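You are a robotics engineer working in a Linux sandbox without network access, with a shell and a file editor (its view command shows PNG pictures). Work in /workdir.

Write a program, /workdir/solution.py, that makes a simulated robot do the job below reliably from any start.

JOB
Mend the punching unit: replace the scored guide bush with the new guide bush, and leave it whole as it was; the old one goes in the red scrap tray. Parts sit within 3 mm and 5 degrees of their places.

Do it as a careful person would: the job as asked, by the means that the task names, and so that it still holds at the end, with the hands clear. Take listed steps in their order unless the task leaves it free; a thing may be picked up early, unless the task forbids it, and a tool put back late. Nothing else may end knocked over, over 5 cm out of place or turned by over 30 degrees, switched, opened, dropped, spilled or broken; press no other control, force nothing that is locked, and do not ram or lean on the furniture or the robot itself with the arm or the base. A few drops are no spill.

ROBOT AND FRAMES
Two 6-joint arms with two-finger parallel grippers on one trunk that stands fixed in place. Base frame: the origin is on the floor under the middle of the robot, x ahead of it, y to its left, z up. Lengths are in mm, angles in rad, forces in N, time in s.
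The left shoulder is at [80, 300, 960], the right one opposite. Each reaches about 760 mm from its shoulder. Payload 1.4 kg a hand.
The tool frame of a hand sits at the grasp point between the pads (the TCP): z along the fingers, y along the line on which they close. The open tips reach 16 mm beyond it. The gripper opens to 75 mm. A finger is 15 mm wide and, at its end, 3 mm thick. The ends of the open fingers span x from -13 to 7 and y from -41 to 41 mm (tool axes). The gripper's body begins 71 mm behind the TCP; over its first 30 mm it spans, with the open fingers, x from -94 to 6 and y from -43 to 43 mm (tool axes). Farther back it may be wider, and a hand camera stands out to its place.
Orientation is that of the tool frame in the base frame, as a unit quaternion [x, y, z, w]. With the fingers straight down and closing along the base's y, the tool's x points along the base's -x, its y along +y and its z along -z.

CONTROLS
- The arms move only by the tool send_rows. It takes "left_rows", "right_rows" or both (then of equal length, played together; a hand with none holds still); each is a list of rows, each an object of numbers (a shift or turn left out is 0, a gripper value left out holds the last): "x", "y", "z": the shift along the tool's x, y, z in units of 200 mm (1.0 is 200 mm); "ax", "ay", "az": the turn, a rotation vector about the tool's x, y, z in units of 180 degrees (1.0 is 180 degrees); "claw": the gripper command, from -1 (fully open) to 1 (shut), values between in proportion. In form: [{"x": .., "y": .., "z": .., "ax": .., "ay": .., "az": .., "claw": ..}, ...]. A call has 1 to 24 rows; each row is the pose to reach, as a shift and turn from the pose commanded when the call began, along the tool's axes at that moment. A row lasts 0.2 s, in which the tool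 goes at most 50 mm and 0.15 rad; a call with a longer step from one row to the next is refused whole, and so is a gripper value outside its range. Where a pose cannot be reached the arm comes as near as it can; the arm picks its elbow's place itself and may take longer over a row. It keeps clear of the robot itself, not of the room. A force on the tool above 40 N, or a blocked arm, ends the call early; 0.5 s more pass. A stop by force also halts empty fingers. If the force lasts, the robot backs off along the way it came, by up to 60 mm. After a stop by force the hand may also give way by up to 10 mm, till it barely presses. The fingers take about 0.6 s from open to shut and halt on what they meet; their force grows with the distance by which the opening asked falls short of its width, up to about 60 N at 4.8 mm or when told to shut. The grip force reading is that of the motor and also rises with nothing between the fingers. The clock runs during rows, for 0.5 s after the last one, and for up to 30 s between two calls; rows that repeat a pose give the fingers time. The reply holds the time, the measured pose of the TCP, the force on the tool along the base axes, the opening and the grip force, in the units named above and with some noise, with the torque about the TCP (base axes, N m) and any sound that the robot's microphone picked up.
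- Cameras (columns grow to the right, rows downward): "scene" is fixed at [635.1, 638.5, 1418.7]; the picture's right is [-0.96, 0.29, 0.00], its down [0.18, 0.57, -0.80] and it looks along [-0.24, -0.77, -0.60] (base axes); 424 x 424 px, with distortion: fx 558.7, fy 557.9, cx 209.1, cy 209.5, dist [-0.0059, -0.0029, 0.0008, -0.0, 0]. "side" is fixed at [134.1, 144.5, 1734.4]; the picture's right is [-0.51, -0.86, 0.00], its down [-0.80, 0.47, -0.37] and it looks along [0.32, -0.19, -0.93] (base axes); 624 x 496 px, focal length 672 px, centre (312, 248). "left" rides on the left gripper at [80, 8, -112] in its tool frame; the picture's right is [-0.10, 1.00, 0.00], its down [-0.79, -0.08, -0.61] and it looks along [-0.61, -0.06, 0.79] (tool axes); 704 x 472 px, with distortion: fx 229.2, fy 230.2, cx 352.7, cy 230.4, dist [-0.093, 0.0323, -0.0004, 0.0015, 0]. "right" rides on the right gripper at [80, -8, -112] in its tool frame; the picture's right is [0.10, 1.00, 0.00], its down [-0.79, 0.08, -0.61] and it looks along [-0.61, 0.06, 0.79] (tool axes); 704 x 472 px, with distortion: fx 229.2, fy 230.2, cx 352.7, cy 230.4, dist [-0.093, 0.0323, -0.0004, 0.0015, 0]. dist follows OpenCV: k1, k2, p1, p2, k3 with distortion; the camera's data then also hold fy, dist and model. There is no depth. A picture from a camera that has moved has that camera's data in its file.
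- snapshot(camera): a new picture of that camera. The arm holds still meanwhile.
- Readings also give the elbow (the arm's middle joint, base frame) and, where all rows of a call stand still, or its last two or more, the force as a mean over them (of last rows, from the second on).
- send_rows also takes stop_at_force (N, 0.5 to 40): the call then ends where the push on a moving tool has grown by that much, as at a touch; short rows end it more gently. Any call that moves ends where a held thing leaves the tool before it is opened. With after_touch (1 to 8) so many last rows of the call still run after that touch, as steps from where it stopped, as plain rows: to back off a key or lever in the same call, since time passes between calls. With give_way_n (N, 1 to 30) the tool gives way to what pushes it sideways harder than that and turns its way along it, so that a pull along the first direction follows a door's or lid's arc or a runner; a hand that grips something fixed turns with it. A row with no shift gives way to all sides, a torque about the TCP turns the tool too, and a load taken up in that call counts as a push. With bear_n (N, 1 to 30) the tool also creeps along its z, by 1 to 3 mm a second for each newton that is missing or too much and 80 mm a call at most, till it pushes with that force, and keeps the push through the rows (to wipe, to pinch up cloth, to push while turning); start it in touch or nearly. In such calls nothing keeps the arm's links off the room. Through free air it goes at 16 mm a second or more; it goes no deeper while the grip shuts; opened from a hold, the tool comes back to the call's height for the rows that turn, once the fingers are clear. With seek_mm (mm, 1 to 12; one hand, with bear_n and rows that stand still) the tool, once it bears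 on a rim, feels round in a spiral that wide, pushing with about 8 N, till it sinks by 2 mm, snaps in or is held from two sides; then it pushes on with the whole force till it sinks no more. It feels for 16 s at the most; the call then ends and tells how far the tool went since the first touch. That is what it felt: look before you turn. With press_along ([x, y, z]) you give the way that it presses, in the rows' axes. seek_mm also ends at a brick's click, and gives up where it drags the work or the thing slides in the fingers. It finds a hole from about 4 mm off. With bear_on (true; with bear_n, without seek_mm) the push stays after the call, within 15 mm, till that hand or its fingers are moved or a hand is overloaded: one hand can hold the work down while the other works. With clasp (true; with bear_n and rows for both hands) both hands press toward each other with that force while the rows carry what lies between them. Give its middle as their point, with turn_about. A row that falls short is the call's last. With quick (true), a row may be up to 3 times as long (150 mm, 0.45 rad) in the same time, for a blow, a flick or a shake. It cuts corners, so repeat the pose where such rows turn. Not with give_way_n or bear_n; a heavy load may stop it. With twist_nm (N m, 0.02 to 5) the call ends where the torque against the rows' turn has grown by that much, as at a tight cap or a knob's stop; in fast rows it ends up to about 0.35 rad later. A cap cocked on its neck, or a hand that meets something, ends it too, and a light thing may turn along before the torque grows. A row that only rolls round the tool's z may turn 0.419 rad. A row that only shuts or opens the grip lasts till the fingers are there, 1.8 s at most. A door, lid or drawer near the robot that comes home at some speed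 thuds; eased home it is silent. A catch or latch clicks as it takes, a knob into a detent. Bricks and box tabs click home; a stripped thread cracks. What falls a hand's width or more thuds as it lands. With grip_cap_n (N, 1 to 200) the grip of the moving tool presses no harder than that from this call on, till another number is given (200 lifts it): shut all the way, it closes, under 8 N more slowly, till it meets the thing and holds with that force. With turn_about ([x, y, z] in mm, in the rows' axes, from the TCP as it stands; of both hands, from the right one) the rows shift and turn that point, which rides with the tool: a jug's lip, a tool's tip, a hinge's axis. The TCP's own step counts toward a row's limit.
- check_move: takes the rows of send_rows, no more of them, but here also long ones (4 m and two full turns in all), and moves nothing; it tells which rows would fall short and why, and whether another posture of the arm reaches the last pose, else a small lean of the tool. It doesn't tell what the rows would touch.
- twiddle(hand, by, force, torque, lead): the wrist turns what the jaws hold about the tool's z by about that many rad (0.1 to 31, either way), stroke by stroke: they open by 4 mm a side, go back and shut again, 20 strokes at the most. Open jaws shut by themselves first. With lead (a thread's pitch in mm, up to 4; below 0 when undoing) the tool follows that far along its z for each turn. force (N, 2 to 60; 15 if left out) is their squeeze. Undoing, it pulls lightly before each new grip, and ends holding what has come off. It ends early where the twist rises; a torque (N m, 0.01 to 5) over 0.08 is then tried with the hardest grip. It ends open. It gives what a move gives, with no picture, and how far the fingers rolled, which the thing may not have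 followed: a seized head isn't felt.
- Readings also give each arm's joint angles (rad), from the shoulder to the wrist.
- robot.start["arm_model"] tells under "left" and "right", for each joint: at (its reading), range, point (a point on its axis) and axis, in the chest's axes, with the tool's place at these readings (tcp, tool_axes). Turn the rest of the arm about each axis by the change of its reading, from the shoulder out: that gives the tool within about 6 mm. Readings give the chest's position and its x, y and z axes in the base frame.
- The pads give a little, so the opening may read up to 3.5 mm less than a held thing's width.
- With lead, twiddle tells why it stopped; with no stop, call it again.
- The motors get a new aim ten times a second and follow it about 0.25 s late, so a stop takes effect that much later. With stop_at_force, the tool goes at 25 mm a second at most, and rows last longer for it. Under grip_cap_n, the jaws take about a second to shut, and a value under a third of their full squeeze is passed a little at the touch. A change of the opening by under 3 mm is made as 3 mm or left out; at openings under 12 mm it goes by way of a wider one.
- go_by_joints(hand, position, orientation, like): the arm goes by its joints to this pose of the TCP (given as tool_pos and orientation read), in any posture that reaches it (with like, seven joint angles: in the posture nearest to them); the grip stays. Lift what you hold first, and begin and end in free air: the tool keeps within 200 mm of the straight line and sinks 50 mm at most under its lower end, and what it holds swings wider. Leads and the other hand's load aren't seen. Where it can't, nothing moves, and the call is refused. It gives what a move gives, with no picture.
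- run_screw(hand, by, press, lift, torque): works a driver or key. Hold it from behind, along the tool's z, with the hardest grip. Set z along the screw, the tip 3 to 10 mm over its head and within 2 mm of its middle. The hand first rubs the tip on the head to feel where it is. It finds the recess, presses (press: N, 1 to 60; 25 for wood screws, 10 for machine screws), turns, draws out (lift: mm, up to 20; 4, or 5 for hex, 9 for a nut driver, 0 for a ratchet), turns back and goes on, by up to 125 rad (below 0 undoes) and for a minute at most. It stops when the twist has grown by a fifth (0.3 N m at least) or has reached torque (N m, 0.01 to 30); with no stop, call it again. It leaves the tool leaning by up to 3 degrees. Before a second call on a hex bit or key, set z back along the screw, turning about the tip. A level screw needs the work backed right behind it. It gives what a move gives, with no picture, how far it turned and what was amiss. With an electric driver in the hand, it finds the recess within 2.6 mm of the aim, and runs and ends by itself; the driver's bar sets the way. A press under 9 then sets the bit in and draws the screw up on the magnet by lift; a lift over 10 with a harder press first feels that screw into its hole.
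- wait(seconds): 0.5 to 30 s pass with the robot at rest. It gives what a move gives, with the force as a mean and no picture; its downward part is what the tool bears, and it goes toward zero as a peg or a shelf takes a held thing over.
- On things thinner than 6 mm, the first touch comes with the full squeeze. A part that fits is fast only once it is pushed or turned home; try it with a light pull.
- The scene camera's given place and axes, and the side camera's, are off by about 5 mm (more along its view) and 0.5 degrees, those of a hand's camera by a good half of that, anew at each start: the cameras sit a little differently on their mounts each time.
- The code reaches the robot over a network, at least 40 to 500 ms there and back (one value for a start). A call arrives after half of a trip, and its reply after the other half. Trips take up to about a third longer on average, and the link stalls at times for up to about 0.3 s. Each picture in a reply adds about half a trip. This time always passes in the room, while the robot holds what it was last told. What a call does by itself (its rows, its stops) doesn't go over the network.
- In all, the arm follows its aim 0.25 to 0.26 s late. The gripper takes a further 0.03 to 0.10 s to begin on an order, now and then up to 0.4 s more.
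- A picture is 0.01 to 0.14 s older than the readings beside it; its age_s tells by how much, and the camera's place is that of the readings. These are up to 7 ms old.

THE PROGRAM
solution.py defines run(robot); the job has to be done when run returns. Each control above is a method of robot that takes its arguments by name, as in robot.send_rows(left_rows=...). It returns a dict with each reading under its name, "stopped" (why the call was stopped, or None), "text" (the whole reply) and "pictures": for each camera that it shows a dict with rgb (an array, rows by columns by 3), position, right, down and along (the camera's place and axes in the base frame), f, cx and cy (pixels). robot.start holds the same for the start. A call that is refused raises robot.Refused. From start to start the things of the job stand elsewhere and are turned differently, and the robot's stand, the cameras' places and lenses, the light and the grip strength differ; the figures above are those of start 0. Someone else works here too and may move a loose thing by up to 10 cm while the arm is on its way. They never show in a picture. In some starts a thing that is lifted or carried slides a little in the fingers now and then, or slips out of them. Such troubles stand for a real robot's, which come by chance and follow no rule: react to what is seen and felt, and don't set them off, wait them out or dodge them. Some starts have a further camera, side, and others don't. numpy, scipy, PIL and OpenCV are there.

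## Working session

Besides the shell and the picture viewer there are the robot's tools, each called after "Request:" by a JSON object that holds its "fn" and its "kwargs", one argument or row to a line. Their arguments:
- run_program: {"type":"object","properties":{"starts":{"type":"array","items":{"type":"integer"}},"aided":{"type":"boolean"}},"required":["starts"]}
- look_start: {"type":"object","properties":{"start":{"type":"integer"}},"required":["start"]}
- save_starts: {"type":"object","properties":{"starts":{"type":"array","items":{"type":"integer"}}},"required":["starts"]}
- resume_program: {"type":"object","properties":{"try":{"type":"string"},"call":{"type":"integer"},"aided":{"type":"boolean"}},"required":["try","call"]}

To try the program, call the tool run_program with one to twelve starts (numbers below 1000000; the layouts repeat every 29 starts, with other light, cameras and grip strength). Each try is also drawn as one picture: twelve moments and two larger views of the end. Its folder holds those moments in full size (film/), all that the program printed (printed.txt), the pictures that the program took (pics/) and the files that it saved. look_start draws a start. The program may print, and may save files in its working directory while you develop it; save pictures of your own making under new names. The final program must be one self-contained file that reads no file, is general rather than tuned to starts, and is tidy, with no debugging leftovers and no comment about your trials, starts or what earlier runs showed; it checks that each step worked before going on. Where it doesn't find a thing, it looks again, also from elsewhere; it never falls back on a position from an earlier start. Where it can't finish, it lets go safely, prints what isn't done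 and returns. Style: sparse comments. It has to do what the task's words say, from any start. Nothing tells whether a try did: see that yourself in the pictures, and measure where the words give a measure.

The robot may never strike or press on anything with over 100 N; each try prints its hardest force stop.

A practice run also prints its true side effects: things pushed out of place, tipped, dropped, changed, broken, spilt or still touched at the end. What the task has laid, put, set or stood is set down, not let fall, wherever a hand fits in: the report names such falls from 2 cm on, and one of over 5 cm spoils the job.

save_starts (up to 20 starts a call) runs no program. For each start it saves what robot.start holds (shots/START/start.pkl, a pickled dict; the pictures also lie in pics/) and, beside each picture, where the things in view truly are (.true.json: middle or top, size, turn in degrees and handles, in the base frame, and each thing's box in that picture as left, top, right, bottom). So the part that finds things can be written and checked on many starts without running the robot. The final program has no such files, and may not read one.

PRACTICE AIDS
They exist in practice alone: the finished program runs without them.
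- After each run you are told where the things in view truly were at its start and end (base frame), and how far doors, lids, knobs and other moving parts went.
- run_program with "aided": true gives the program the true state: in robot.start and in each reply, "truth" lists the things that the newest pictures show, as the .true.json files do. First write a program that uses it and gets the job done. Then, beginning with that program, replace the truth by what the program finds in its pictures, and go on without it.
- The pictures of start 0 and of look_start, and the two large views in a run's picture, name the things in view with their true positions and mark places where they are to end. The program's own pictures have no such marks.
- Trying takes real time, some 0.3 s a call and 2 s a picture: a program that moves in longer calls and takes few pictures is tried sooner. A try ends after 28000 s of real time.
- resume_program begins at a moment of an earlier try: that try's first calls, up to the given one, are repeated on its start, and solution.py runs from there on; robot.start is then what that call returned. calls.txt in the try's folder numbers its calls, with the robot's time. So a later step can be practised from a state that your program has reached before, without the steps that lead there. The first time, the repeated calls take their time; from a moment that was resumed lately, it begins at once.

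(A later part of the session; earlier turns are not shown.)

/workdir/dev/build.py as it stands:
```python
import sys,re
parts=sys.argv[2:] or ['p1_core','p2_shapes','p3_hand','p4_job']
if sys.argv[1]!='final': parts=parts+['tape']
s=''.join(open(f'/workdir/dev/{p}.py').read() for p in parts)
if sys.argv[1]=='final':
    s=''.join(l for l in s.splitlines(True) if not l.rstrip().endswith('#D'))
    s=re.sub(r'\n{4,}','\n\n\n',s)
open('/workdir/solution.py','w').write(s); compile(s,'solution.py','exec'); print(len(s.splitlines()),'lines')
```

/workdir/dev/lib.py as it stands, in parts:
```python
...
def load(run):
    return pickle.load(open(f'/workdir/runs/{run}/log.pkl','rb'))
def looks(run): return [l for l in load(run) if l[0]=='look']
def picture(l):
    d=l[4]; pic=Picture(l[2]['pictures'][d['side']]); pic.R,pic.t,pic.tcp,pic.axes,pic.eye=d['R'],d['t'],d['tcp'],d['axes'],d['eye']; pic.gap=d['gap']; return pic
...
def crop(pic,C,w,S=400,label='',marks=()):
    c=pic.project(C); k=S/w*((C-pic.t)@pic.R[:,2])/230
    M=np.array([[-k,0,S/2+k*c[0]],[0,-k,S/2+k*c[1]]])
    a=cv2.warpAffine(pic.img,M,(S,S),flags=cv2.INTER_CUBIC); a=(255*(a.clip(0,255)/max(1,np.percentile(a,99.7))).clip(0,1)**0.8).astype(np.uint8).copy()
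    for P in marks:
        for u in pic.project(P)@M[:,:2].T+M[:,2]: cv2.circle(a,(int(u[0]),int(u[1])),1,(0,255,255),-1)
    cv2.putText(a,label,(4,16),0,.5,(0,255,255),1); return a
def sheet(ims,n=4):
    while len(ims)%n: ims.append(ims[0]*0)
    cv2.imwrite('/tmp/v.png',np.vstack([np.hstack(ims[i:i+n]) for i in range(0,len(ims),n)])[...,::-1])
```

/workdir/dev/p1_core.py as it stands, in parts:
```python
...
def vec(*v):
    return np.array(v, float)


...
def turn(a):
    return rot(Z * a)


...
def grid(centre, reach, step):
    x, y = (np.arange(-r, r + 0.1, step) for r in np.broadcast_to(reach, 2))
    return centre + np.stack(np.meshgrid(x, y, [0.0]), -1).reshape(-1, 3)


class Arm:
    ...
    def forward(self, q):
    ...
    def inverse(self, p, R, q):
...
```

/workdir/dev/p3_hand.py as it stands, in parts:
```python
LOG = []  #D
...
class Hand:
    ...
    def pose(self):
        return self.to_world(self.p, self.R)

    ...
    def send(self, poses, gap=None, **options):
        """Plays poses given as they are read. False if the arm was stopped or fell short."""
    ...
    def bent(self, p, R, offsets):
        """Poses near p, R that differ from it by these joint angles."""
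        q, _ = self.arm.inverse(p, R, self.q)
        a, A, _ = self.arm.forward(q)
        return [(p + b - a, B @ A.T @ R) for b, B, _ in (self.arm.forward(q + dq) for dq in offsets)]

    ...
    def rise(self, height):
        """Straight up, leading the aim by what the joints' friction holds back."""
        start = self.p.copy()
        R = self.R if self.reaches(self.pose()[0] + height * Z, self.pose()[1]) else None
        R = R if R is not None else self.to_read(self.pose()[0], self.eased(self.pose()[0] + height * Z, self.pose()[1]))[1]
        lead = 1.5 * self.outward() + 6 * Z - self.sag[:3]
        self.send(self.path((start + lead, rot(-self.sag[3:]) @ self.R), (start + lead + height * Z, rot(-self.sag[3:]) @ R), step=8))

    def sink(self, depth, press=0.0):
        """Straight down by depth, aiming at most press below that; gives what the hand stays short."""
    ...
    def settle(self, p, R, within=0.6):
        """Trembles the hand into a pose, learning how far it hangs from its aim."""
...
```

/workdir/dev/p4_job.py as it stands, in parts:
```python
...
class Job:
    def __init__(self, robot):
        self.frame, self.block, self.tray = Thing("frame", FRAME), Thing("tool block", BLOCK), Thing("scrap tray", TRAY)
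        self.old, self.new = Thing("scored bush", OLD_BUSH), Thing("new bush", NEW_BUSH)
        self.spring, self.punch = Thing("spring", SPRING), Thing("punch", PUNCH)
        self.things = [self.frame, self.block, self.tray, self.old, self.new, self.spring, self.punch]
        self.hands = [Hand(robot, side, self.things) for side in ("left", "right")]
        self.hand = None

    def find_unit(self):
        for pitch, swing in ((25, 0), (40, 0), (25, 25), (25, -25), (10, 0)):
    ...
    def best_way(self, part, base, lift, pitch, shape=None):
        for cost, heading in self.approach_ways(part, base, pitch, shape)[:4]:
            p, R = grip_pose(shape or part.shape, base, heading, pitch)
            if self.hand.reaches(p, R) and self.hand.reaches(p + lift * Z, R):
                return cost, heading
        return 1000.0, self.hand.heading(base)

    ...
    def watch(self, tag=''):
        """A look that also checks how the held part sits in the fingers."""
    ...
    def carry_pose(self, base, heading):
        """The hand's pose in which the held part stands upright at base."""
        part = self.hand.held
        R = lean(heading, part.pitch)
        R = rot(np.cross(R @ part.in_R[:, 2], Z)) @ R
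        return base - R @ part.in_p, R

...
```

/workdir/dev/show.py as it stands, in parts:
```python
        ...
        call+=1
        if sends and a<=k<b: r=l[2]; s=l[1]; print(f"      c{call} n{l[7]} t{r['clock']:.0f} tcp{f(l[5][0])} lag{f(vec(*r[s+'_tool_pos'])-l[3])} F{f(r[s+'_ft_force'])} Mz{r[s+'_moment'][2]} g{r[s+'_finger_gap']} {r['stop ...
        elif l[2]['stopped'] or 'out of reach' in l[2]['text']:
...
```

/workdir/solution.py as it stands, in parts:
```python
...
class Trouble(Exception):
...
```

```bash
cd /workdir; python3 dev/show.py 010_start0 | cut -c1-170
```

```text
0 c3 lookout 0.00/0 tcp(289.8 300.0 1050.8) g74.9 
1 c4 lookout 0.00/0 tcp(291.9 -300.2 1049.5) g74.9 
2 c6 view 0.92/224 tcp(-139.1 -62.7 289.1) g74.9 seek 0.79 0.64 146 (-66.9 -35.8 -0.0)|seek 0.77 0.85 193 (14.6 -91.7 -0.1)|seek 0.78 0.66 121 (-5.1 225.4 0.0)
   plan punch (0.8 18.0 22.1)
3 c8 hover 0.98/248 tcp(-13.6 -0.9 146.5) g55.1 
4 c10 align 0.98/258 tcp(-5.0 1.5 153.7) g55.1 
5 c12 align 0.98/258 tcp(-1.5 -1.0 155.6) g55.1 
6 c14 around 0.98/255 tcp(-3.4 -1.7 143.8) g55.1 
7 c16 gripped 0.98/259 tcp(-3.4 -1.6 143.8) g32.3 
8 c18 lift 0.93/246 tcp(-3.7 -2.4 189.9) g32.3 part(-2.2 -1.5 92.1) tilt(1.2 0.3) err(0.6 -0.6 -0.9) T1 held 0.9 170 (0.4 0.2 1.1) (0.3 -0.8 -0.0)
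9 c20 lift 0.91/241 tcp(-5.1 -4.1 244.7) g32.3 part(-3.6 -2.8 146.8) tilt(1.2 0.1) err(0.2 -1.2 -1.2) T1 held 0.89 210 (1.0 0.4 0.3) (0.2 -0.6 -0.0)
10 c22 over 0.97/249 tcp(7.2 -92.7 146.2) g32.3 part(8.5 -92.8 48.3) tilt(1.4 0.5) err(0.6 0.4 -0.7) T1 held 0.91 214 (1.1 0.4 0.4) (0.3 -0.7 0.0)|seek 0.75 0.64 145 (14.
11 c26 hold 0.98/252 tcp(10.3 -93.5 135.6) g32.3 part(14.1 -93.0 37.9) tilt(-0.0 0.2) err(0.0 0.7 -0.1) T0 held 0.88 209 (1.1 0.4 0.4) (0.2 -0.8 0.0)|seek 0.8 0.66 142 (1
12 c30 hold 0.99/253 tcp(8.4 -92.5 137.8) g32.3 part(11.9 -92.2 40.0) tilt(0.1 0.3) err(0.1 -0.4 -0.0) T0 held 0.89 212 (1.2 0.4 0.5) (0.3 -0.8 0.0)|seek 0.78 0.65 142 (1
13 c34 hold 0.97/248 tcp(10.4 -92.2 138.9) g32.3 part(14.0 -91.3 41.1) tilt(0.1 -0.1) err(0.1 0.0 0.1) T0 held 0.88 208 (0.9 0.2 0.4) (0.1 -0.6 0.0)|seek 0.79 0.67 144 (1
14 c37 in 0.99/254 tcp(12.5 -91.9 114.7) g32.3 part(18.4 -90.4 17.0) tilt(-1.3 -0.5) err(0.5 0.4 0.0) T1 held 0.6 125 (7.4 2.5 -1.1) (1.1 -3.8 0.0)
15 c40 down 0.98/239 tcp(13.4 -91.3 66.7) g32.3 part(19.4 -89.7 -30.9) tilt(-1.3 -0.5) err(0.4 0.0 0.0) T1 held 0.46 72 (5.3 1.6 -0.8) (0.7 -2.7 0.0)
   plan spring (0.8 18.0 23.0)
16 c45 hover 0.98/258 tcp(1.4 -2.5 163.9) g52.5 
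17 c48 align 0.98/247 tcp(-3.5 -0.1 129.8) g52.5 
18 c51 around 0.98/243 tcp(-1.8 0.8 118.6) g52.5 
19 c53 gripped 0.98/251 tcp(-1.3 0.2 118.5) g30.4 
20 c55 lift 0.98/256 tcp(-2.2 -0.4 134.8) g30.4 part(-1.7 -0.3 108.3) tilt(1.1 0.4) err(0.7 -0.7 0.3) T1 held 0.91 106 (1.1 1.0 -1.1) (0.6 -1.8 -0.0)
21 c58 over 0.98/230 tcp(-2.5 100.2 130.9) g30.4 part(-1.6 100.4 104.4) tilt(0.2 0.7) err(0.5 0.1 0.4) T1 held 0.96 112 (1.1 1.3 -1.2) (0.8 -1.7 0.0)
22 c61 down 0.99/226 tcp(0.4 101.7 108.7) g30.4 part(1.5 102.1 82.2) tilt(-0.5 0.1) err(0.4 0.6 0.2) T1 held 0.95 80 (0.6 0.5 -0.7) (0.3 -1.6 -0.0)
   plan scored bush (0.4 14.0 23.0)
23 c66 hover 0.98/230 tcp(-3.3 -0.2 128.5) g57.4 
24 c69 align 0.98/226 tcp(-1.8 -2.5 110.9) g57.4 
25 c72 around 0.98/225 tcp(-1.7 -2.3 101.0) g57.4 
26 c74 gripped 0.99/222 tcp(-1.8 -0.8 101.0) g35.0 
27 c79 pull 1.00/247 tcp(-2.7 -0.5 106.0) g34.6 part(-2.3 -0.9 49.1) tilt(1.6 0.7) err(-1.6 -0.1 -0.5) T2 held 0.79 123 (2.5 0.5 -0.2) (0.6 -2.9 0.0)
28 c84 pull 1.00/253 tcp(-3.8 -0.9 122.5) g34.3 part(-3.5 -1.0 65.5) tilt(1.6 0.4) err(-1.8 -0.3 -1.0) T3 held 0.7 111 (2.8 0.5 -0.0) (0.6 -2.9 -0.0)
29 c89 pull 0.99/256 tcp(-3.9 -0.2 133.1) g34.3 part(-3.4 -0.5 76.1) tilt(1.5 0.4) err(-1.7 -0.8 -0.4) T3 held 0.75 128 (3.6 0.9 -0.6) (0.9 -3.4 0.0)
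30 c93 pulled 0.88/196 tcp(-4.2 -4.0 141.3) g34.3 part(-4.3 -3.7 84.3) tilt(1.5 1.1) err(-0.6 -1.7 -1.2) T3 held 0.76 154 (2.7 2.9 -0.4) (3.0 -2.7 -0.0)
31 c96 over 0.97/112 tcp(-40.3 201.0 108.5) g34.3 part(-33.6 208.1 52.3) tilt(-5.5 -5.7) err(-1.2 -3.1 -0.4) T12 held 0.86 172 (3.8 4.9 0.3) (5.1 -3.9 0.1)|seek 0.74 0.61
32 c101 down 0.78/90 tcp(-42.3 200.2 61.6) g34.3 part(-35.6 207.4 5.5) tilt(-5.5 -5.8) err(-1.2 -2.9 -0.3) T13 held 0.79 121 (3.1 3.4 0.7) (4.0 -3.8 -0.0)
   plan new bush (0.4 14.0 22.0)
33 c106 hover 0.97/176 tcp(-62.4 -31.6 96.9) g57.4 seek 0.72 0.79 184 (-68.1 -36.0 -0.1)
34 c110 align 0.98/91 tcp(-70.6 -38.9 68.1) g57.4 seek 0.72 0.75 177 (-68.4 -36.2 -0.1)
35 c112 align 0.96/90 tcp(-70.3 -37.2 68.8) g57.4 seek 0.76 0.81 192 (-68.3 -36.1 -0.1)
36 c115 around 1.00/67 tcp(-67.8 -36.1 57.5) g57.4 seek 0.74 0.73 174 (-68.3 -36.1 -0.2)
37 c117 gripped 1.00/83 tcp(-68.1 -35.9 57.0) g34.6 
38 c119 lift 1.00/106 tcp(-74.4 -38.8 82.0) g34.6 part(-76.2 -39.5 25.0) tilt(1.7 0.6) err(-0.4 -0.7 -0.5) T2 held 0.83 176 (2.9 1.6 -1.8) (0.7 -1.5 -0.0)
39 c122 over 0.95/232 tcp(-2.1 -3.3 158.3) g34.6 part(-2.6 -3.4 101.3) tilt(0.3 -0.1) err(-0.5 -0.9 -0.2) T0 held 0.79 164 (3.4 1.8 -1.4) (1.0 -2.2 -0.0)
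40 c126 hold 0.96/231 tcp(-2.5 1.3 146.1) g34.6 part(-3.1 0.9 89.1) tilt(0.4 0.3) err(-0.9 -1.5 -0.4) T1 held 0.83 172 (3.5 2.0 -1.6) (1.1 -2.1 -0.0)
41 c130 hold 0.95/232 tcp(1.0 0.0 151.2) g34.6 part(0.9 -0.2 94.2) tilt(-0.1 0.1) err(-0.1 -0.7 -0.3) T0 held 0.75 157 (3.5 1.9 -1.6) (1.0 -2.0 0.0)
42 c134 hold 0.93/228 tcp(0.9 0.3 150.3) g34.3 part(0.8 0.3 93.3) tilt(-0.1 -0.1) err(-0.2 -1.3 -0.2) T0 held 0.73 152 (3.7 1.9 -1.7) (1.0 -2.2 -0.0)
43 c136 touch 0.97/231 tcp(-0.4 -0.1 134.6) g34.3 part(-0.2 -0.1 77.6) tilt(-0.4 -0.2) err(-0.4 -0.6 0.1) T0 held 0.82 145 (2.9 1.3 -1.2) (0.6 -1.6 -0.0)
44 c140 push 0.94/211 tcp(0.1 -0.4 109.5) g34.3 part(0.4 -0.5 52.5) tilt(-0.4 -0.1) err(0.2 -1.0 -0.0) T1 held 0.86 135 (2.2 1.9 -1.9) (0.3 -0.4 -0.0)
45 c144 push 0.98/229 tcp(-0.3 0.5 100.4) g34.3 part(0.4 0.8 43.4) tilt(-0.9 -0.4) err(0.0 0.1 -0.1) T0 held 0.84 107 (0.8 0.1 -0.1) (-0.1 -0.0 -0.0)
   plan spring (0.8 18.0 33.8)
46 c149 hover 0.95/207 tcp(4.0 99.3 159.0) g53.5 seek 0.87 0.89 116 (-1.0 100.3 82.0)
47 c152 align 0.97/238 tcp(-5.2 99.8 119.2) g53.5 seek 0.9 0.88 114 (-1.2 100.1 82.0)
48 c154 align 0.99/245 tcp(-4.3 97.7 120.4) g53.5 seek 0.89 0.88 115 (-1.2 100.0 82.0)
49 c157 around 0.99/237 tcp(-4.0 98.1 110.2) g53.5 seek 0.89 0.84 109 (-1.2 100.3 82.1)
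50 c159 gripped 1.00/240 tcp(-3.8 98.4 109.9) g30.4 
51 c161 lift 0.97/233 tcp(-4.1 98.5 136.7) g30.4 part(-1.6 99.9 108.8) tilt(0.6 0.5) err(-1.5 -1.4 -0.2) T1 held 0.92 105 (1.4 1.2 -0.4) (0.8 -1.4 0.0)
52 c163 over 0.98/253 tcp(-5.2 -0.2 143.1) g30.4 part(-2.8 0.9 115.1) tilt(1.1 0.2) err(-1.4 -0.5 0.1) T1 held 0.91 104 (1.8 1.2 -0.6) (0.7 -1.6 -0.0)
53 c167 hold 0.98/256 tcp(-2.6 -2.6 137.8) g30.4 part(0.4 -1.3 109.9) tilt(-0.1 -0.2) err(-0.6 -0.9 -0.1) T0 held 0.96 109 (1.7 1.0 -0.5) (0.6 -1.6 -0.0)
54 c169 hold 0.97/251 tcp(-3.1 -1.1 139.0) g30.4 part(-0.1 0.2 111.1) tilt(-0.0 -0.2) err(-1.1 -0.3 0.1) T0 held 0.94 108 (1.9 1.3 -0.6) (0.7 -1.7 -0.0)
55 c172 touch 0.98/254 tcp(-1.3 -0.3 126.7) g30.4 part(2.2 1.2 98.9) tilt(-0.9 -0.6) err(-1.1 -0.5 -0.1) T1 held 0.85 97 (2.2 1.4 -0.8) (0.6 -1.5 -0.0)
56 c174 sought 0.98/256 tcp(-1.4 -0.6 126.9) g30.4 part(3.9 2.4 99.5) tilt(-4.8 -3.7) err(-0.5 -0.2 -0.6) T3 held 0.79 88 (1.9 1.3 -0.9) (-0.7 1.2 0.0)
   plan punch (0.8 18.0 11.4)
57 c179 hover 0.98/250 tcp(6.5 -95.9 137.6) g56.1 seek 0.23 0.22 52 (27.2 -88.3 -0.0)|seek 0.14 0.3 70 (14.3 -102.7 -0.0)
58 c181 view 0.92/241 tcp(-110.3 -122.5 275.8) g56.1 seek 0.38 0.6 70 (-13.4 -12.6 -0.0)|seek 0.34 0.31 34 (-200.8 -134.3 -0.0)
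59 c183 view 0.94/222 tcp(-126.6 -60.8 278.0) g56.1 seek 0.37 0.43 82 (-21.4 -17.3 0.0)|seek 0.32 0.49 132 (-67.9 160.1 0.0)
60 c185 view 0.97/255 tcp(-110.2 -157.3 280.6) g56.1 seek 0.38 0.53 79 (-13.3 -14.8 -0.0)|seek 0.36 0.95 41 (149.9 -218.0 -0.0)
61 c187 view 0.97/274 tcp(-109.4 58.8 277.4) g56.1 seek 0.35 0.47 64 (-162.0 -4.7 0.0)|seek 0.34 0.5 136 (-64.2 174.5 0.0)
62 c189 view 0.94/248 tcp(-54.3 -68.3 269.8) g56.1 seek 0.43 0.67 37 (100.4 78.8 -0.0)
   plan punch (20.9 42.0 71.6)
63 c191 hover 0.61/107 tcp(88.5 58.5 121.2) g56.1 seek 0.23 0.25 69 (110.9 84.2 -0.1)|seek 0.15 0.23 61 (86.7 84.0 0.0)
64 c193 view 0.95/252 tcp(-23.6 22.1 263.1) g56.1 seek 0.34 0.0 0 (10.0 -3.0 0.0)|seek 0.32 0.43 107 (17.6 -71.8 -0.0)
65 c195 view 0.92/224 tcp(-125.7 -60.0 284.7) g56.1 seek 0.3 0.46 124 (-67.5 159.0 0.0)|seek 0.3 0.51 110 (-172.6 -70.7 0.0)
66 c197 view 0.97/254 tcp(-111.7 -158.2 283.2) g56.1 seek 0.38 0.51 73 (-12.9 -14.5 -0.0)|seek 0.34 0.48 130 (155.8 -54.3 -0.0)
67 c199 view 0.96/271 tcp(-109.1 56.7 274.0) g56.1 seek 0.33 0.51 139 (-64.0 174.5 -0.0)|seek 0.33 0.5 75 (-161.4 -3.8 0.0)
68 c201 view 0.89/238 tcp(-53.8 -67.8 267.3) g56.1 seek 0.45 0.68 44 (100.4 79.1 -0.0)
   plan punch (78.2 38.0 -3.2)
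69 c203 hover 0.96/55 tcp(84.0 67.6 119.6) g56.1 seek 0.19 0.24 65 (99.0 65.2 0.0)|seek 0.16 0.26 66 (98.9 85.3 -0.0)
70 c205 view 0.94/251 tcp(-27.6 17.7 260.4) g56.1 seek 0.46 0.66 23 (12.9 -7.7 -0.0)
   plan punch (191.5 18.0 -38.1)
71 c207 hover 1.00/219 tcp(1.7 -10.6 148.8) g56.1 seek 0.1 0.0 0 (2.4 2.8 0.0)|seek 0.05 0.47 23 (-3.2 -17.3 -0.0)
72 c210 view 0.93/223 tcp(-115.0 -60.2 272.5) g56.1 seek 0.34 0.44 70 (-186.1 -110.7 -0.0)|seek 0.34 0.35 33 (-203.2 -96.2 0.0)
73 c212 view 0.95/225 tcp(-128.1 -59.5 279.1) g56.1 seek 0.35 0.53 116 (-172.6 -66.6 0.0)|seek 0.34 0.38 73 (-22.0 -17.9 0.0)
74 c214 view 0.97/255 tcp(-111.1 -157.1 282.1) g56.1 seek 0.36 0.55 76 (-12.4 -13.8 -0.0)|seek 0.34 0.46 125 (155.7 -53.9 0.0)
75 c216 view 0.95/270 tcp(-108.8 57.5 277.7) g56.1 seek 0.35 0.5 136 (-63.7 174.8 0.0)|seek 0.34 0.59 51 (-12.5 0.9 -0.0)
76 c218 view 0.95/252 tcp(-57.2 -69.3 268.5) g56.1 seek 0.43 0.62 39 (99.7 78.9 -0.0)
```

```bash
cd /workdir
cat > dev/lag.py <<'E'
exec(open('/workdir/dev/lib.py').read())
run=sys.argv[1]; a,b=int(sys.argv[2]),int(sys.argv[3])
st=pickle.load(open(f'/workdir/runs/{run}/tape.pkl','rb'))[0]
call=0; prev=None
def f(v): return ' '.join(f'{x:6.1f}' for x in np.ravel(v))
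for l in load(run):
    if l[0] in('send','look'): call+=1
    if l[0]=='send':
        s=l[1]; A=Arm(st['arm_model'][s],vec(*st['chest position'])); r=l[2]
        q0=vec(*r[s+'_joint angles'])[A.keep]
        q=A.inverse(vec(*r[s+'_tool_pos']),Rotation.from_quat(r[s+'_orientation']).as_matrix(),q0)[0]; qa=A.inverse(l[3],l[4],q0)[0]
        if a<=call<b and prev is not None: print(f'c{call} n{l[7]:2d} g{r[s+"_finger_gap"]:.0f} daim',f((qa-prev[1])*1000),'| dq',f((q-prev[0])*1000),'| lag',f((q-qa)*1000))
        prev=q,qa
E
python3 dev/lag.py 010_start0 8 50;  python3 dev/lag.py 010_start0 118 137
```

```text
c9 n19 g55 daim  -13.5   14.2  -72.9   65.7   -9.2  -13.1 | dq  -10.1   35.3  -87.6   55.5   -9.4  -19.0 | lag    0.7    2.4    0.6    2.5    1.4    4.0
c11 n18 g55 daim   -6.4   -3.4    0.4   -3.0   -0.4   -3.9 | dq   -6.1   -0.4   -5.4   -2.0    0.2   -2.2 | lag    1.0    5.3   -5.3    3.5    2.0    5.7
c13 n 6 g55 daim   -0.0    4.9   58.1  -63.0   -0.0   -0.0 | dq    1.2   -1.0   52.5  -53.7    0.4   -1.3 | lag    2.2   -0.5  -10.8   12.7    2.4    4.4
c15 n 3 g32 daim    0.0    0.0    0.0    0.0    0.0    0.0 | dq   -0.5    0.1    0.2   -0.3   -0.2   -0.5 | lag    1.7   -0.4  -10.6   12.4    2.2    3.9
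c17 n 9 g32 daim    0.7  -18.4 -220.2  236.4    0.2   -1.8 | dq   -1.6   -0.7 -193.4  214.9   -0.4   -2.7 | lag   -0.5   17.3   16.2   -9.0    1.6    3.0
c19 n 7 g32 daim   -1.5   57.6 -273.4  236.6   -0.3   -2.7 | dq   -1.9   25.3 -259.0  233.4   -2.8   -3.5 | lag   -0.9  -15.0   30.5  -12.2   -0.9    2.2
c21 n10 g32 daim -201.8 -104.1  555.4 -469.9    0.7  -12.5 | dq -200.8  -75.3  518.7 -439.9    4.2  -10.5 | lag    0.1   13.8   -6.2   17.8    2.7    4.2
c23 n18 g32 daim   -3.5    5.6   28.5  -36.6   -5.9   -3.6 | dq   -4.1   -1.3   36.4  -46.1  -11.4   -8.8 | lag   -0.5    6.9    1.6    8.3   -2.8   -1.0
c24 n18 g32 daim    2.0    0.8    2.1  -16.3    5.8    6.8 | dq    1.7    3.9    3.2  -12.7    7.8    6.6 | lag   -0.7   10.0    2.7   11.9   -0.7   -1.2
c25 n18 g32 daim    0.2   -2.1   -0.8   -2.5   -1.5    0.2 | dq    2.9   -4.3   10.7  -16.3    2.9   -1.8 | lag    2.0    7.8   14.2   -1.9    3.7   -3.2
c27 n18 g32 daim    2.1    1.3   -5.9    6.1   -1.2    2.1 | dq    1.9    1.8   -7.0   11.0   -3.1    6.7 | lag    1.9    8.3   13.1    3.0    1.8    1.4
c28 n18 g32 daim   -1.2    0.1   -4.9    1.5   -0.8   -3.5 | dq   -2.0    1.1   -8.5    2.9   -4.6   -3.4 | lag    1.1    9.3    9.5    4.4   -2.0    1.5
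c29 n18 g32 daim    0.5   -0.8    2.6   -1.0    2.7   -0.1 | dq    1.3   -6.7   11.8   -2.1    7.6   -3.7 | lag    1.9    3.5   18.7    3.3    2.8   -2.1
c31 n18 g32 daim   -2.5    4.3   -5.5    0.2   -3.0    0.9 | dq   -6.7    8.4  -15.3   -3.9   -8.4    0.5 | lag   -2.3    7.5    8.9   -0.8   -2.5   -2.5
c32 n18 g32 daim    4.0   -1.4    5.7    4.6    3.6    2.2 | dq    8.8    0.4    3.5   12.7    9.5    7.4 | lag    2.5    9.3    6.7    7.2    3.4    2.7
c33 n18 g32 daim   -3.4   -1.1    1.6   -5.8   -4.3   -3.6 | dq   -5.1   -3.6    1.6   -6.7   -9.6   -7.8 | lag    0.8    6.9    6.7    6.4   -1.9   -1.4
c35 n 6 g32 daim   -0.0   27.5   82.5 -110.1   -0.0   -0.0 | dq    0.6   10.3   61.7  -93.9    1.8    0.2 | lag    1.5  -10.4  -14.1   22.6   -0.1   -1.2
c36 n 2 g32 daim    0.0    6.6   10.4  -17.0    0.0    0.0 | dq   -1.9    4.7   16.7  -21.4   -0.3    0.2 | lag   -0.4  -12.3   -7.8   18.1   -0.4   -1.0
c38 n10 g32 daim    0.0   95.3  102.1 -197.4    0.0    0.0 | dq    1.6   79.4   79.1 -154.5   -0.1   -0.4 | lag    1.2  -28.3  -30.8   61.0   -0.5   -1.5
c39 n 3 g32 daim   -0.0   16.3    8.2  -24.5   -0.0   -0.0 | dq    1.1    0.4    1.8   -4.3    0.5    1.0 | lag    2.3  -44.1  -37.1   81.2    0.0   -0.4
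c41 n 3 g32 daim    1.3  -36.5  -66.0  102.5   -0.3   -1.4 | dq   -0.6   -2.3  -13.1   25.4   -2.8    0.1 | lag    0.4   -9.9   15.9    4.0   -2.5    1.0
c42 n 3 g55 daim   -0.0    0.0   -0.0    0.0   -0.0   -0.0 | dq    1.8    1.2  -10.5   -0.6    2.9   -0.9 | lag    2.2   -8.7    5.3    3.4    0.4    0.1
c43 n14 g55 daim    1.3 -120.7 -215.9  316.2    0.5    0.3 | dq   -2.6  -91.9 -213.3  303.2   -0.4   -0.5 | lag   -1.6   20.2    7.9   -9.6   -0.5   -0.6
c44 n 7 g52 daim  203.8   59.4  -74.4   42.6    8.2    4.9 | dq  202.5   24.1  -63.6   35.7    1.5    1.9 | lag   -2.9  -15.2   18.8  -16.5   -7.2   -3.6
c46 n20 g52 daim    2.6   20.3   83.9 -106.0   -0.1   -0.2 | dq    6.6   33.5   70.0  -87.8    7.4    4.2 | lag    1.1   -1.9    4.8    1.6    0.3    0.8
c47 n18 g52 daim    0.0    7.3   -6.5   14.7   -4.3    0.7 | dq    1.4    8.3   -5.7   13.1   -3.0   -2.1 | lag    2.5   -1.0    5.6    0.0    1.5   -2.0
c49 n 6 g52 daim    0.0    9.4   47.2  -56.6    0.0    0.0 | dq   -0.0    2.0   23.2  -41.8   -1.1   -0.2 | lag    2.5   -8.4  -18.4   14.9    0.4   -2.3
c118 n 7 g35 daim    1.1  -85.4  -77.8  146.9    1.3    2.5 | dq   -2.3  -47.9  -48.8  129.5   -0.1   -1.5 | lag   -0.4   25.5   19.6   -8.1    1.9   -1.8
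c120 n11 g35 daim   -2.3  -83.7 -182.0  298.5   -0.1   -1.6 | dq    1.6  -85.0 -182.0  295.3   -0.7    0.1 | lag    3.6   24.3   19.6  -11.2    1.3   -0.2
c121 n 6 g35 daim   19.9  307.8 -444.8  105.7   -1.9   -3.7 | dq   14.1  274.5 -440.6  108.7   -0.4   -1.2 | lag   -2.2   -9.0   23.7   -8.2    2.8    2.4
c123 n18 g35 daim    1.3    3.4   25.0  -28.9    1.7   -1.1 | dq    2.0   24.1   -5.2  -12.8    0.8   -2.5 | lag   -1.5   11.7   -6.5    7.9    2.0    1.0
c124 n18 g35 daim    3.1   -9.3   18.0  -17.4   -0.1   -1.6 | dq    2.9   -1.0   23.2  -16.5   -3.0   -2.7 | lag   -1.7   20.0   -1.3    8.8   -1.0   -0.1
c125 n18 g35 daim    0.2   -5.6   -3.9   -0.6    2.1    0.7 | dq    2.4   -5.3   -0.1   -2.2    3.7   -0.5 | lag    0.5   20.3    2.5    7.2    0.6   -1.3
c127 n18 g35 daim   -4.8    0.3   -6.4    2.0   -1.4    0.7 | dq   -1.9   -3.0    3.2   -2.5   -1.0    6.6 | lag    3.5   17.0   12.1    2.7    1.0    4.6
c128 n18 g35 daim   -4.0    1.9  -12.4    5.2   -0.8   -5.1 | dq   -6.6   -0.3  -20.6    6.8   -1.8  -10.7 | lag    0.9   14.8    3.9    4.4   -0.0   -0.9
c129 n18 g35 daim    1.8    1.1    6.3   -1.2    0.9    3.9 | dq    2.9    0.1    2.1    4.5    4.2    6.7 | lag    1.9   13.8   -0.3   10.1    3.3    1.9
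c131 n18 g35 daim    0.0   -1.5    7.1   -5.0   -2.2   -0.8 | dq   -1.7   -1.5    5.0   -4.4   -4.7   -3.4 | lag    0.2   13.8   -2.4   10.7    0.8   -0.8
c132 n18 g34 daim    1.6    0.9    5.4   -3.7    1.0    2.0 | dq    2.6    0.6   13.2   -7.4    1.9    4.7 | lag    1.3   13.6    5.3    7.0    1.8    1.9
c133 n18 g34 daim   -0.8    0.4   -5.6    2.6   -0.7   -1.9 | dq   -3.5   -2.0   -7.5    0.8   -3.5   -3.4 | lag   -1.4   11.2    3.4    5.1   -1.0    0.4
c135 n 7 g34 daim    0.0    5.2   74.5  -79.7    0.0    0.0 | dq    0.3    2.6   60.4  -65.2   -1.8   -1.4 | lag   -1.1    8.5  -10.7   19.7   -2.7   -1.0
```

```bash
cd /workdir; python3 dev/show.py 010_start0 54 57 s | cut -c1-200; python3 dev/show.py 010_start0 26 31 s | cut -c1-150;  python3 dev/show.py 010_start0 43 46 s | cut -c1-150; cat > /tmp/a.py <<'E'
exec(open('/workdir/dev/lib.py').read())
for l in load('010_start0'):
    if l[0]=='send' and 'seek_mm' in l[6]: print([x for x in l[2]['text'].split('\n') if not x.startswith(('left','right','chest'))])
E
python3 /tmp/a.py; sed -n '36,38p' runs/010_start0/calls.txt | cut -c1-200
```

```text
54 c169 hold 0.97/251 tcp(-3.1 -1.1 139.0) g30.4 part(-0.1 0.2 111.1) tilt(-0.0 -0.2) err(-1.1 -0.3 0.1) T0 held 0.94 108 (1.9 1.3 -0.6) (0.7 -1.7 -0.0)
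      c170 n9 t341 tcp(-1.8 0.7 126.4) lag(-0.2 1.3 8.5) F(0.6 1.4 3.3) Mz0.02 g30.4  
      c171 n2 t342 tcp(-1.4 0.3 126.2) lag(0.2 0.8 13.3) F(0.0 0.1 5.9) Mz0.01 g30.4  
55 c172 touch 0.98/254 tcp(-1.3 -0.3 126.7) g30.4 part(2.2 1.2 98.9) tilt(-0.9 -0.6) err(-1.1 -0.5 -0.1) T1 held 0.85 97 (2.2 1.4 -0.8) (0.6 -1.5 -0.0)
      c173 n2 t359 tcp(-1.2 -2.2 126.8) lag(0.1 -1.3 13.2) F(0.2 0.3 3.9) Mz-0.01 g30.4  ['bear_n', 'seek_mm', 'press_along']
56 c174 sought 0.98/256 tcp(-1.4 -0.6 126.9) g30.4 part(3.9 2.4 99.5) tilt(-4.8 -3.7) err(-0.5 -0.2 -0.6) T3 held 0.79 88 (1.9 1.3 -0.9) (-0.7 1.2 0.0)
      c175 n1 t360 tcp(-1.0 -0.6 127.1) lag(-2.8 -1.1 -1.0) F(-2.1 -0.1 3.3) Mz0.02 g30.4  
      c176 n3 t362 tcp(-8.2 -5.0 116.6) lag(-10.0 -5.6 -11.5) F(-1.4 -0.5 -0.1) Mz-0.01 g53.1  
   plan punch (0.8 18.0 11.4)
      c177 n8 t364 tcp(-19.7 -11.9 137.4) lag(-15.6 -8.7 -30.5) F(-0.1 -0.8 -2.1) Mz0.01 g53.1  
      c178 n6 t366 tcp(7.1 -95.3 137.8) lag(-12.3 -6.3 -7.2) F(1.0 0.5 1.2) Mz-0.01 g56.1  
26 c74 gripped 0.99/222 tcp(-1.8 -0.8 101.0) g35.0 
      c75 n4 t157 tcp(-1.0 -0.7 104.3) lag(0.1 0.5 -21.0) F(3.6 1.8 -7.4) Mz-0.3 g35.0  
      c76 n7 t159 tcp(-2.6 0.1 105.2) lag(-0.9 0.2 -22.1) F(6.8 2.9 -5.5) Mz0.28 g35.0  
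      c77 n7 t161 tcp(-2.0 -0.9 106.8) lag(-0.9 0.3 -24.6) F(-1.9 -1.1 -8.6) Mz-0.29 g35.0  
      c78 n7 t163 tcp(-3.6 -0.5 108.5) lag(-1.9 -0.4 -26.3) F(2.5 0.5 -7.4) Mz0.26 g34.6  
27 c79 pull 1.00/247 tcp(-2.7 -0.5 106.0) g34.6 part(-2.3 -0.9 49.1) tilt(1.6 0.7) err(-1.6 -0.1 -0.5) T2 held 0.79 123 (2.5 0.5 -0.2) (0.6 -2.9 0.0)
      c80 n7 t165 tcp(0.4 -1.4 116.1) lag(0.6 -0.6 -20.0) F(-1.8 -0.9 -2.3) Mz-0.07 g34.6  
      c81 n7 t167 tcp(-2.9 0.4 117.4) lag(-2.1 0.1 -14.1) F(2.2 1.2 -1.7) Mz0.26 g34.6  
      c82 n7 t169 tcp(-0.7 -2.4 119.7) lag(-0.5 -1.6 -15.5) F(0.3 0.3 -3.8) Mz-0.1 g34.6  
      c83 n7 t171 tcp(-3.2 -1.1 122.6) lag(-2.4 -1.4 -15.3) F(2.9 0.5 -4.2) Mz0.23 g34.3  
28 c84 pull 1.00/253 tcp(-3.8 -0.9 122.5) g34.3 part(-3.5 -1.0 65.5) tilt(1.6 0.4) err(-1.8 -0.3 -1.0) T3 held 0.7 111 (2.8 0.5 -0.0) (0.6 -2.9 -0.0)
      c85 n7 t174 tcp(-1.8 -2.4 125.4) lag(-1.0 -1.8 -14.4) F(-5.3 -2.5 -3.3) Mz-0.06 g34.3  
      c86 n7 t176 tcp(-3.7 0.1 128.3) lag(-2.3 -0.4 -13.5) F(1.5 0.3 -4.2) Mz0.15 g34.3  
      c87 n7 t178 tcp(-2.0 -2.1 131.5) lag(-1.2 -1.5 -12.4) F(-3.0 -0.3 -2.9) Mz-0.06 g34.3  
      c88 n7 t180 tcp(-3.6 -0.3 132.6) lag(-2.2 -0.8 -13.1) F(4.1 1.2 -1.7) Mz0.07 g34.3  
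29 c89 pull 0.99/256 tcp(-3.9 -0.2 133.1) g34.3 part(-3.4 -0.5 76.1) tilt(1.5 0.4) err(-1.7 -0.8 -0.4) T3 held 0.75 128 (3.6 0.9 -0.6) (0.9 -3.4 0.0)
      c90 n7 t182 tcp(-3.6 -2.9 137.8) lag(-2.6 -2.6 -12.6) F(-1.9 -0.3 -3.6) Mz-0.05 g34.3  
      c91 n7 t184 tcp(-5.3 -0.2 139.2) lag(-3.7 -1.0 -12.6) F(-3.0 -1.0 -3.3) Mz0.04 g34.3  
      c92 n7 t186 tcp(-3.5 -2.6 142.0) lag(-2.5 -2.3 -13.4) F(0.1 1.3 -2.7) Mz-0.08 g34.3  
30 c93 pulled 0.88/196 tcp(-4.2 -4.0 141.3) g34.3 part(-4.3 -3.7 84.3) tilt(1.5 1.1) err(-0.6 -1.7 -1.2) T3 held 0.76 154 (2.7 2.9 -0.4) (3.0 -2.7 -0.
      c94 n4 t188 tcp(-3.3 -4.0 162.0) lag(-1.8 -1.5 -4.6) F(-4.8 -1.1 -3.1) Mz0.03 g34.3  
      c95 n17 t192 tcp(-38.8 201.7 109.7) lag(-1.1 -4.0 2.8) F(-0.5 -1.7 -1.2) Mz0.04 g34.3  
43 c136 touch 0.97/231 tcp(-0.4 -0.1 134.6) g34.3 part(-0.2 -0.1 77.6) tilt(-0.4 -0.2) err(-0.4 -0.6 0.1) T0 held 0.82 145 (2.9 1.3 -1.2) (0.6 -1.6 -0
      c137 n3 t281 tcp(0.6 0.8 128.2) lag(0.8 1.0 13.5) F(2.6 0.7 4.7) Mz-0.2 g34.3  
      c138 n6 t283 tcp(-0.8 0.2 116.7) lag(-0.6 0.4 2.5) F(0.2 -0.3 -1.0) Mz0.07 g34.3  
      c139 n6 t285 tcp(0.5 0.6 109.0) lag(0.7 0.8 6.3) F(1.3 2.3 4.0) Mz-0.22 g34.3  
44 c140 push 0.94/211 tcp(0.1 -0.4 109.5) g34.3 part(0.4 -0.5 52.5) tilt(-0.4 -0.1) err(0.2 -1.0 -0.0) T1 held 0.86 135 (2.2 1.9 -1.9) (0.3 -0.4 -0.0)
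      c141 n6 t287 tcp(-0.2 -1.2 101.5) lag(-0.1 -0.2 5.8) F(2.8 2.4 3.9) Mz0.12 g34.3  
      c142 n6 t289 tcp(0.1 0.2 100.8) lag(0.2 1.1 13.3) F(-0.8 0.3 6.6) Mz-0.24 g34.3  
      c143 n6 t290 tcp(-0.8 -0.2 99.9) lag(-0.7 0.8 20.0) F(-2.2 0.5 9.0) Mz0.13 g34.3  
45 c144 push 0.98/229 tcp(-0.3 0.5 100.4) g34.3 part(0.4 0.8 43.4) tilt(-0.9 -0.4) err(0.0 0.1 -0.1) T0 held 0.84 107 (0.8 0.1 -0.1) (-0.1 -0.0 -0.0)
      c145 n3 t292 tcp(-0.6 0.6 103.1) lag(-3.1 -1.3 -2.0) F(-4.5 -1.2 -1.9) Mz0.06 g34.3  
      c146 n3 t294 tcp(-0.7 0.5 103.1) lag(-3.2 -1.4 -2.0) F(0.3 0.0 0.2) Mz0.01 g57.4  
   plan spring (0.8 18.0 33.8)
      c147 n5 t296 tcp(1.8 2.2 132.4) lag(-1.8 -0.3 -11.5) F(-1.8 -0.6 -2.1) Mz-0.01 g57.4  
      c148 n7 t298 tcp(4.0 99.9 160.8) lag(1.9 -2.1 5.9) F(-3.2 -2.5 -1.8) Mz-0.03 g53.5  
['clock: 359.2', 'the right tool went since the first touch: [0.0, -0.5, -0.1]']
36 98.1 s send_rows
37 98.3 s snapshot
38 101.1 s send_rows
```

```bash
cd /workdir; cat > /tmp/a.py <<'E'
exec(open('/workdir/dev/lib.py').read())
run='010_start0'; st=pickle.load(open(f'/workdir/runs/{run}/tape.pkl','rb'))[0]; A=Arm(st['arm_model']['right'],vec(*st['chest position']))
call=0; D=[]
for l in load(run):
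    if l[0] in('send','look'): call+=1
    if l[0]=='send' and l[1]=='right' and call<172:
        s='right'; r=l[2]; q0=vec(*r[s+'_joint angles'])[A.keep]
        q=A.inverse(vec(*r[s+'_tool_pos']),Rotation.from_quat(r[s+'_orientation']).as_matrix(),q0)[0]; qa=A.inverse(l[3],l[4],q0)[0]
        J=A.forward(q)[2].copy(); J[:3]/=1000
        D.append(np.r_[q-qa,J.T@np.r_[r[s+'_ft_force'],r[s+'_moment']]])
D=np.array(D)
for i in range(6):
    k,c=np.polyfit(D[:,i],D[:,6+i],1); print(i+1,'K %.1f c %.2f res %.3f  lagstd %.1f taustd %.2f'%(k,c,np.std(D[:,6+i]-k*D[:,i]-c),D[:,i].std()*1000,D[:,6+i].std()))
import matplotlib; matplotlib.use('Agg'); import matplotlib.pyplot as P
fig,ax=P.subplots(2,3,figsize=(13,7))
for i in range(6): ax.flat[i].plot(D[:,i]*1000,D[:,6+i],'.'); ax.flat[i].grid()
P.savefig('/tmp/v.png')
E
python3 /tmp/a.py
```

```text
1 K 47.8 c -0.03 res 0.263  lagstd 1.8 taustd 0.28
2 K 57.5 c 0.04 res 0.896  lagstd 16.3 taustd 1.30
3 K 53.9 c 0.18 res 0.781  lagstd 13.9 taustd 1.08
4 K -3.0 c 0.13 res 0.611  lagstd 18.8 taustd 0.61
5 K -0.4 c 0.00 res 0.092  lagstd 4.9 taustd 0.09
6 K 6.7 c -0.00 res 0.037  lagstd 10.2 taustd 0.08Traceback (most recent call last):
  File "/tmp/a.py", line 14, in <module>
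    import matplotlib; matplotlib.use('Agg'); import matplotlib.pyplot as P
    ^^^^^^^^^^^^^^^^^
ModuleNotFoundError: No module named 'matplotlib'
```

```bash
cd /workdir
cat > dev/tape.py <<'E'


SHAPES={k:v for k,v in globals().items() if isinstance(v,(Round,Box))}
def freeze(job):
    if job is None or job.hand is None: return None
    name={id(v):k for k,v in SHAPES.items()}
    def th(t): d=dict(t.__dict__); d['shape']=name[id(t.shape)]; return d
    def ha(h):
        d={k:v for k,v in h.__dict__.items() if k not in('robot','things','arm')}
        d['held']=h.held and job.things.index(h.held); d['mount']=dict(h.mount.__dict__); return d
    return pickle.dumps(([th(t) for t in job.things],[ha(h) for h in job.hands],job.hands.index(job.hand)))
def restore(robot,run,n):
    start,calls,states=pickle.load(open(f'/workdir/runs/{run}/tape.pkl','rb'))
    robot.start=start; job=Job(robot); robot.job=job
    things,hands,k=pickle.loads(states[n])
    for t,d in zip(job.things,things): t.__dict__.update(d); t.shape=SHAPES[d['shape']]
    for h,d in zip(job.hands,hands):
        h.mount.__dict__.update(d.pop('mount')); h.__dict__.update(d); h.held=None if d['held'] is None else job.things[d['held']]
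    job.hand=job.hands[k]
    return job
class Tape:
    def __init__(self,robot):
        self.robot,self.calls,self.states,self.job=robot,[],[],None
        self.start,self.Refused=robot.start,robot.Refused
    def __getattr__(self,name):
        def call(**kw):
            self.states.append(freeze(self.job))
            r=getattr(self.robot,name)(**kw)
            self.calls.append(name); return r
        return call
    def save(self):
        self.states.append(freeze(self.job)); pickle.dump((self.start,self.calls,self.states),open('tape.pkl','wb'))
E
python3 - <<'E'
s=open('dev/p4_job.py').read()
s=s.replace('''        self.hand = None
''','''        self.hand = None
        robot.job = self  #D
''')
open('dev/p4_job.py','w').write(s)
E
python3 dev/build.py dev; cp runs/010_start0/tape.pkl /tmp/tape010.pkl; mkdir -p /tmp/rp; cd /tmp/rp; cat > r.py <<'E'
exec(open('/workdir/solution.py').read())
start,calls=pickle.load(open('/tmp/tape010.pkl','rb'))
class R:
    Refused=KeyError; i=0
    def __getattr__(s,name):
        def call(**kw):
            if s.i>=176: raise Trouble('end')
            assert calls[s.i][0]==name; s.i+=1; return calls[s.i-1][1]
        return call
r=R(); r.start=start; import time; t=time.time(); run(r); print(time.time()-t)
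E
python3 r.py && cp tape.pkl /workdir/runs/010_start0/tape.pkl
```

```text
1096 lines
Not done: end
32.5497305393219
```

```bash
cd /workdir; cat > dev/x1.py <<'E'


def run(robot):
    robot=Tape(robot); job=restore(robot,'010_start0',34)
    try: go(job)
    finally: pickle.dump(LOG,open('log.pkl','wb')); robot.save()
def stir(hand,r0,r1,turns,n=8):
    k=np.arange(1,turns*n+1); a=2*np.pi*k/n; r=r0+(r1-r0)*k/len(k)
    r=np.r_[r,r1*.6,r1*.3,0]; a=np.r_[a,a[-1]+np.arange(1,4)*2*np.pi/n*2]
    hand.send(hand.bent(hand.aim_p,hand.aim_R,[vec(0,0,0,(x/312+.013*(x>0))*np.cos(b),(x/238+.003*(x>0))*np.sin(b),0) for x,b in zip(r,a)]))
def go(job):
    hand,punch=job.hand,job.punch
    h=job.best_way(punch,job.block.p-50*Z,105,punch.pitch)[1]
    for k,off in enumerate(((3,0),(-3,0),(0,3),(0,-3),(2,2),(-2,-2),(4.5,0),(-3,3))):
        if k: hand.rise(41-punch.p[2])
        goal=job.block.p+turn(h)@vec(off[0]-2.5,off[1],40)
        hand.settle(*job.carry_pose(goal,h),1.5); p,R=hand.pose(); tip=p+R@punch.in_p
        hand.sink(tip[2]-20); pic=job.watch('touch')
        T=lambda pic:[(t['centre'],t['tilt']) for t in pic.raw['truth'] if t['name']=='headed punch']
        txt=f"{(turn(-h)@(punch.p-job.block.p)).round(1)} {T(pic)}"
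        stir(hand,8,18,5); pic=job.watch('stirred'); print(txt,'->',T(pic),punch.p[2].round())
E
python3 - <<'E'
s=open('/workdir/dev/build.py').read()
s=s.replace("parts=sys.argv[2:] or ['p1_core','p2_shapes','p3_hand','p4_job']","parts=['p1_core','p2_shapes','p3_hand','p4_job']").replace("parts=parts+['tape']","parts=parts+['tape']+sys.argv[2:]")
open('/workdir/dev/build.py','w').write(s)
E
python3 dev/build.py dev x1
```

```text
1117 lines
```

Request:
{"fn": "resume_program", "kwargs": {
  "try": "010_start0",
  "call": 34,
  "aided": true
}}

```text
start 0: the program ran to its end; ended at 280 s after 69 calls; force stops 0; side effects: pu collar is still touched; picture: runs/011_start0/film.png
truly, at the start (base frame, mm): guide bush middle [415.0, -159.0, 767.0], turned -17.0 degrees; stripper spring middle [483.0, -122.0, 849.0], turned -90.0 degrees; spring collar middle [483.0, -122.0, 871.0], turned -90.0 degrees; headed punch middle [483.0, -122.0, 838.0], turned -90.0 degrees; scored guide bush middle [483.0, -122.0, 811.0], turned -90.0 degrees; red scrap tray top [473.0, 100.0, 744.0], turned -90.0 degrees; blue plug gauge middle [425.0, 297.0, 773.0], turned -90.0 degrees; green plug gauge middle [449.0, 253.0, 773.0], turned -90.0 degrees; white plug gauge middle [473.0, 297.0, 773.0], turned -90.0 degrees; tool block middle [463.0, -215.0, 755.0], turned -90.0 degrees; red plug gauge middle [497.0, 253.0, 773.0], turned -90.0 degrees; gauge block middle [473.0, 275.0, 751.0], turned -90.0 degrees; yellow plug gauge middle [521.0, 297.0, 773.0], turned -90.0 degrees; punching unit frame middle [483.0, -66.0, 781.0], turned -90.0 degrees; stamped bracket middle [417.0, 470.0, 751.0], turned -90.0 degrees; scrap tray middle [473.0, 100.0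, 754.0], turned -90.0 degrees
truly, at the end (base frame, mm): guide bush middle [415.0, -159.0, 767.0], turned -17.0 degrees; stripper spring middle [482.0, -122.0, 849.0], turned -90.0 degrees; spring collar middle [495.0, -215.0, 841.0], turned -93.0 degrees; headed punch middle [505.0, -212.0, 810.0], turned 110.0 degrees; scored guide bush middle [483.0, -122.0, 811.0], turned -90.0 degrees; red scrap tray top [473.0, 100.0, 744.0], turned -90.0 degrees; tool block middle [445.0, -219.0, 755.0], turned -87.0 degrees; punching unit frame middle [483.0, -67.0, 781.0], turned -90.0 degrees; leaflet middle [678.0, -166.0, 873.0], turned -92.0 degrees; blue plug gauge middle [425.0, 297.0, 773.0], turned -90.0 degrees; green plug gauge middle [449.0, 253.0, 773.0], turned -90.0 degrees; white plug gauge middle [473.0, 297.0, 773.0], turned -90.0 degrees; scrap tray middle [473.0, 100.0, 754.0], turned -90.0 degrees; red plug gauge middle [497.0, 253.0, 773.0], turned -90.0 degrees; gauge block middle [473.0, 275.0, 751.0], turned -90.0 degrees; yellow plug gauge middle [521.0, 297.0, 773.0], turned -90.0 degrees
[ 5.4 -0.  21.3] [([500.0, -214.0, 822.0], 0)] -> [([507.0, -216.0, 822.0], 10)] 19.0
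[-0.1 -0.1 24.6] [([499.0, -214.0, 822.0], 9)] -> [([504.0, -213.0, 813.0], 20)] 18.0
[-0.3  2.9 20.4] [([505.0, -210.0, 815.0], 19)] -> [([505.0, -211.0, 809.0], 19)] 15.0
[ 0.3 -2.9 21. ] [([507.0, -215.0, 815.0], 19)] -> [([505.0, -216.0, 810.0], 19)] 16.0
[ 2.2  2.1 19. ] [([508.0, -210.0, 813.0], 19)] -> [([509.0, -211.0, 808.0], 19)] 14.0
[-0.  -1.2 22.1] [([506.0, -213.0, 816.0], 19)] -> [([507.0, -214.0, 810.0], 20)] 15.0
[ 2.5 -0.6 18.9] [([509.0, -212.0, 813.0], 19)] -> [([510.0, -214.0, 809.0], 19)] 15.0
[-1.6  2.3 21.9] [([504.0, -210.0, 816.0], 19)] -> [([505.0, -212.0, 810.0], 20)] 15.0
```

```bash
cd /workdir; cat > dev/pics.py <<'E'
exec(open('/workdir/dev/lib.py').read())
L=looks(sys.argv[1]); w=float(sys.argv[3]); C=sys.argv[4] if len(sys.argv)>4 else 'tcp'; ims=[]
for i in map(int,sys.argv[2].split(',')):
    pic=picture(L[i]); c=pic.tcp+Z*float(C[3:] or 0) if C.startswith('tcp') else vec(*map(float,C.split(',')))
    ims.append(crop(pic,c,w,380,f'{i} {L[i][1]}'))
sheet(ims,min(4,len(ims)))
E
python3 dev/pics.py 011_start0 0,1,2,3 190 tcp-35
```

```text
(no output)
```

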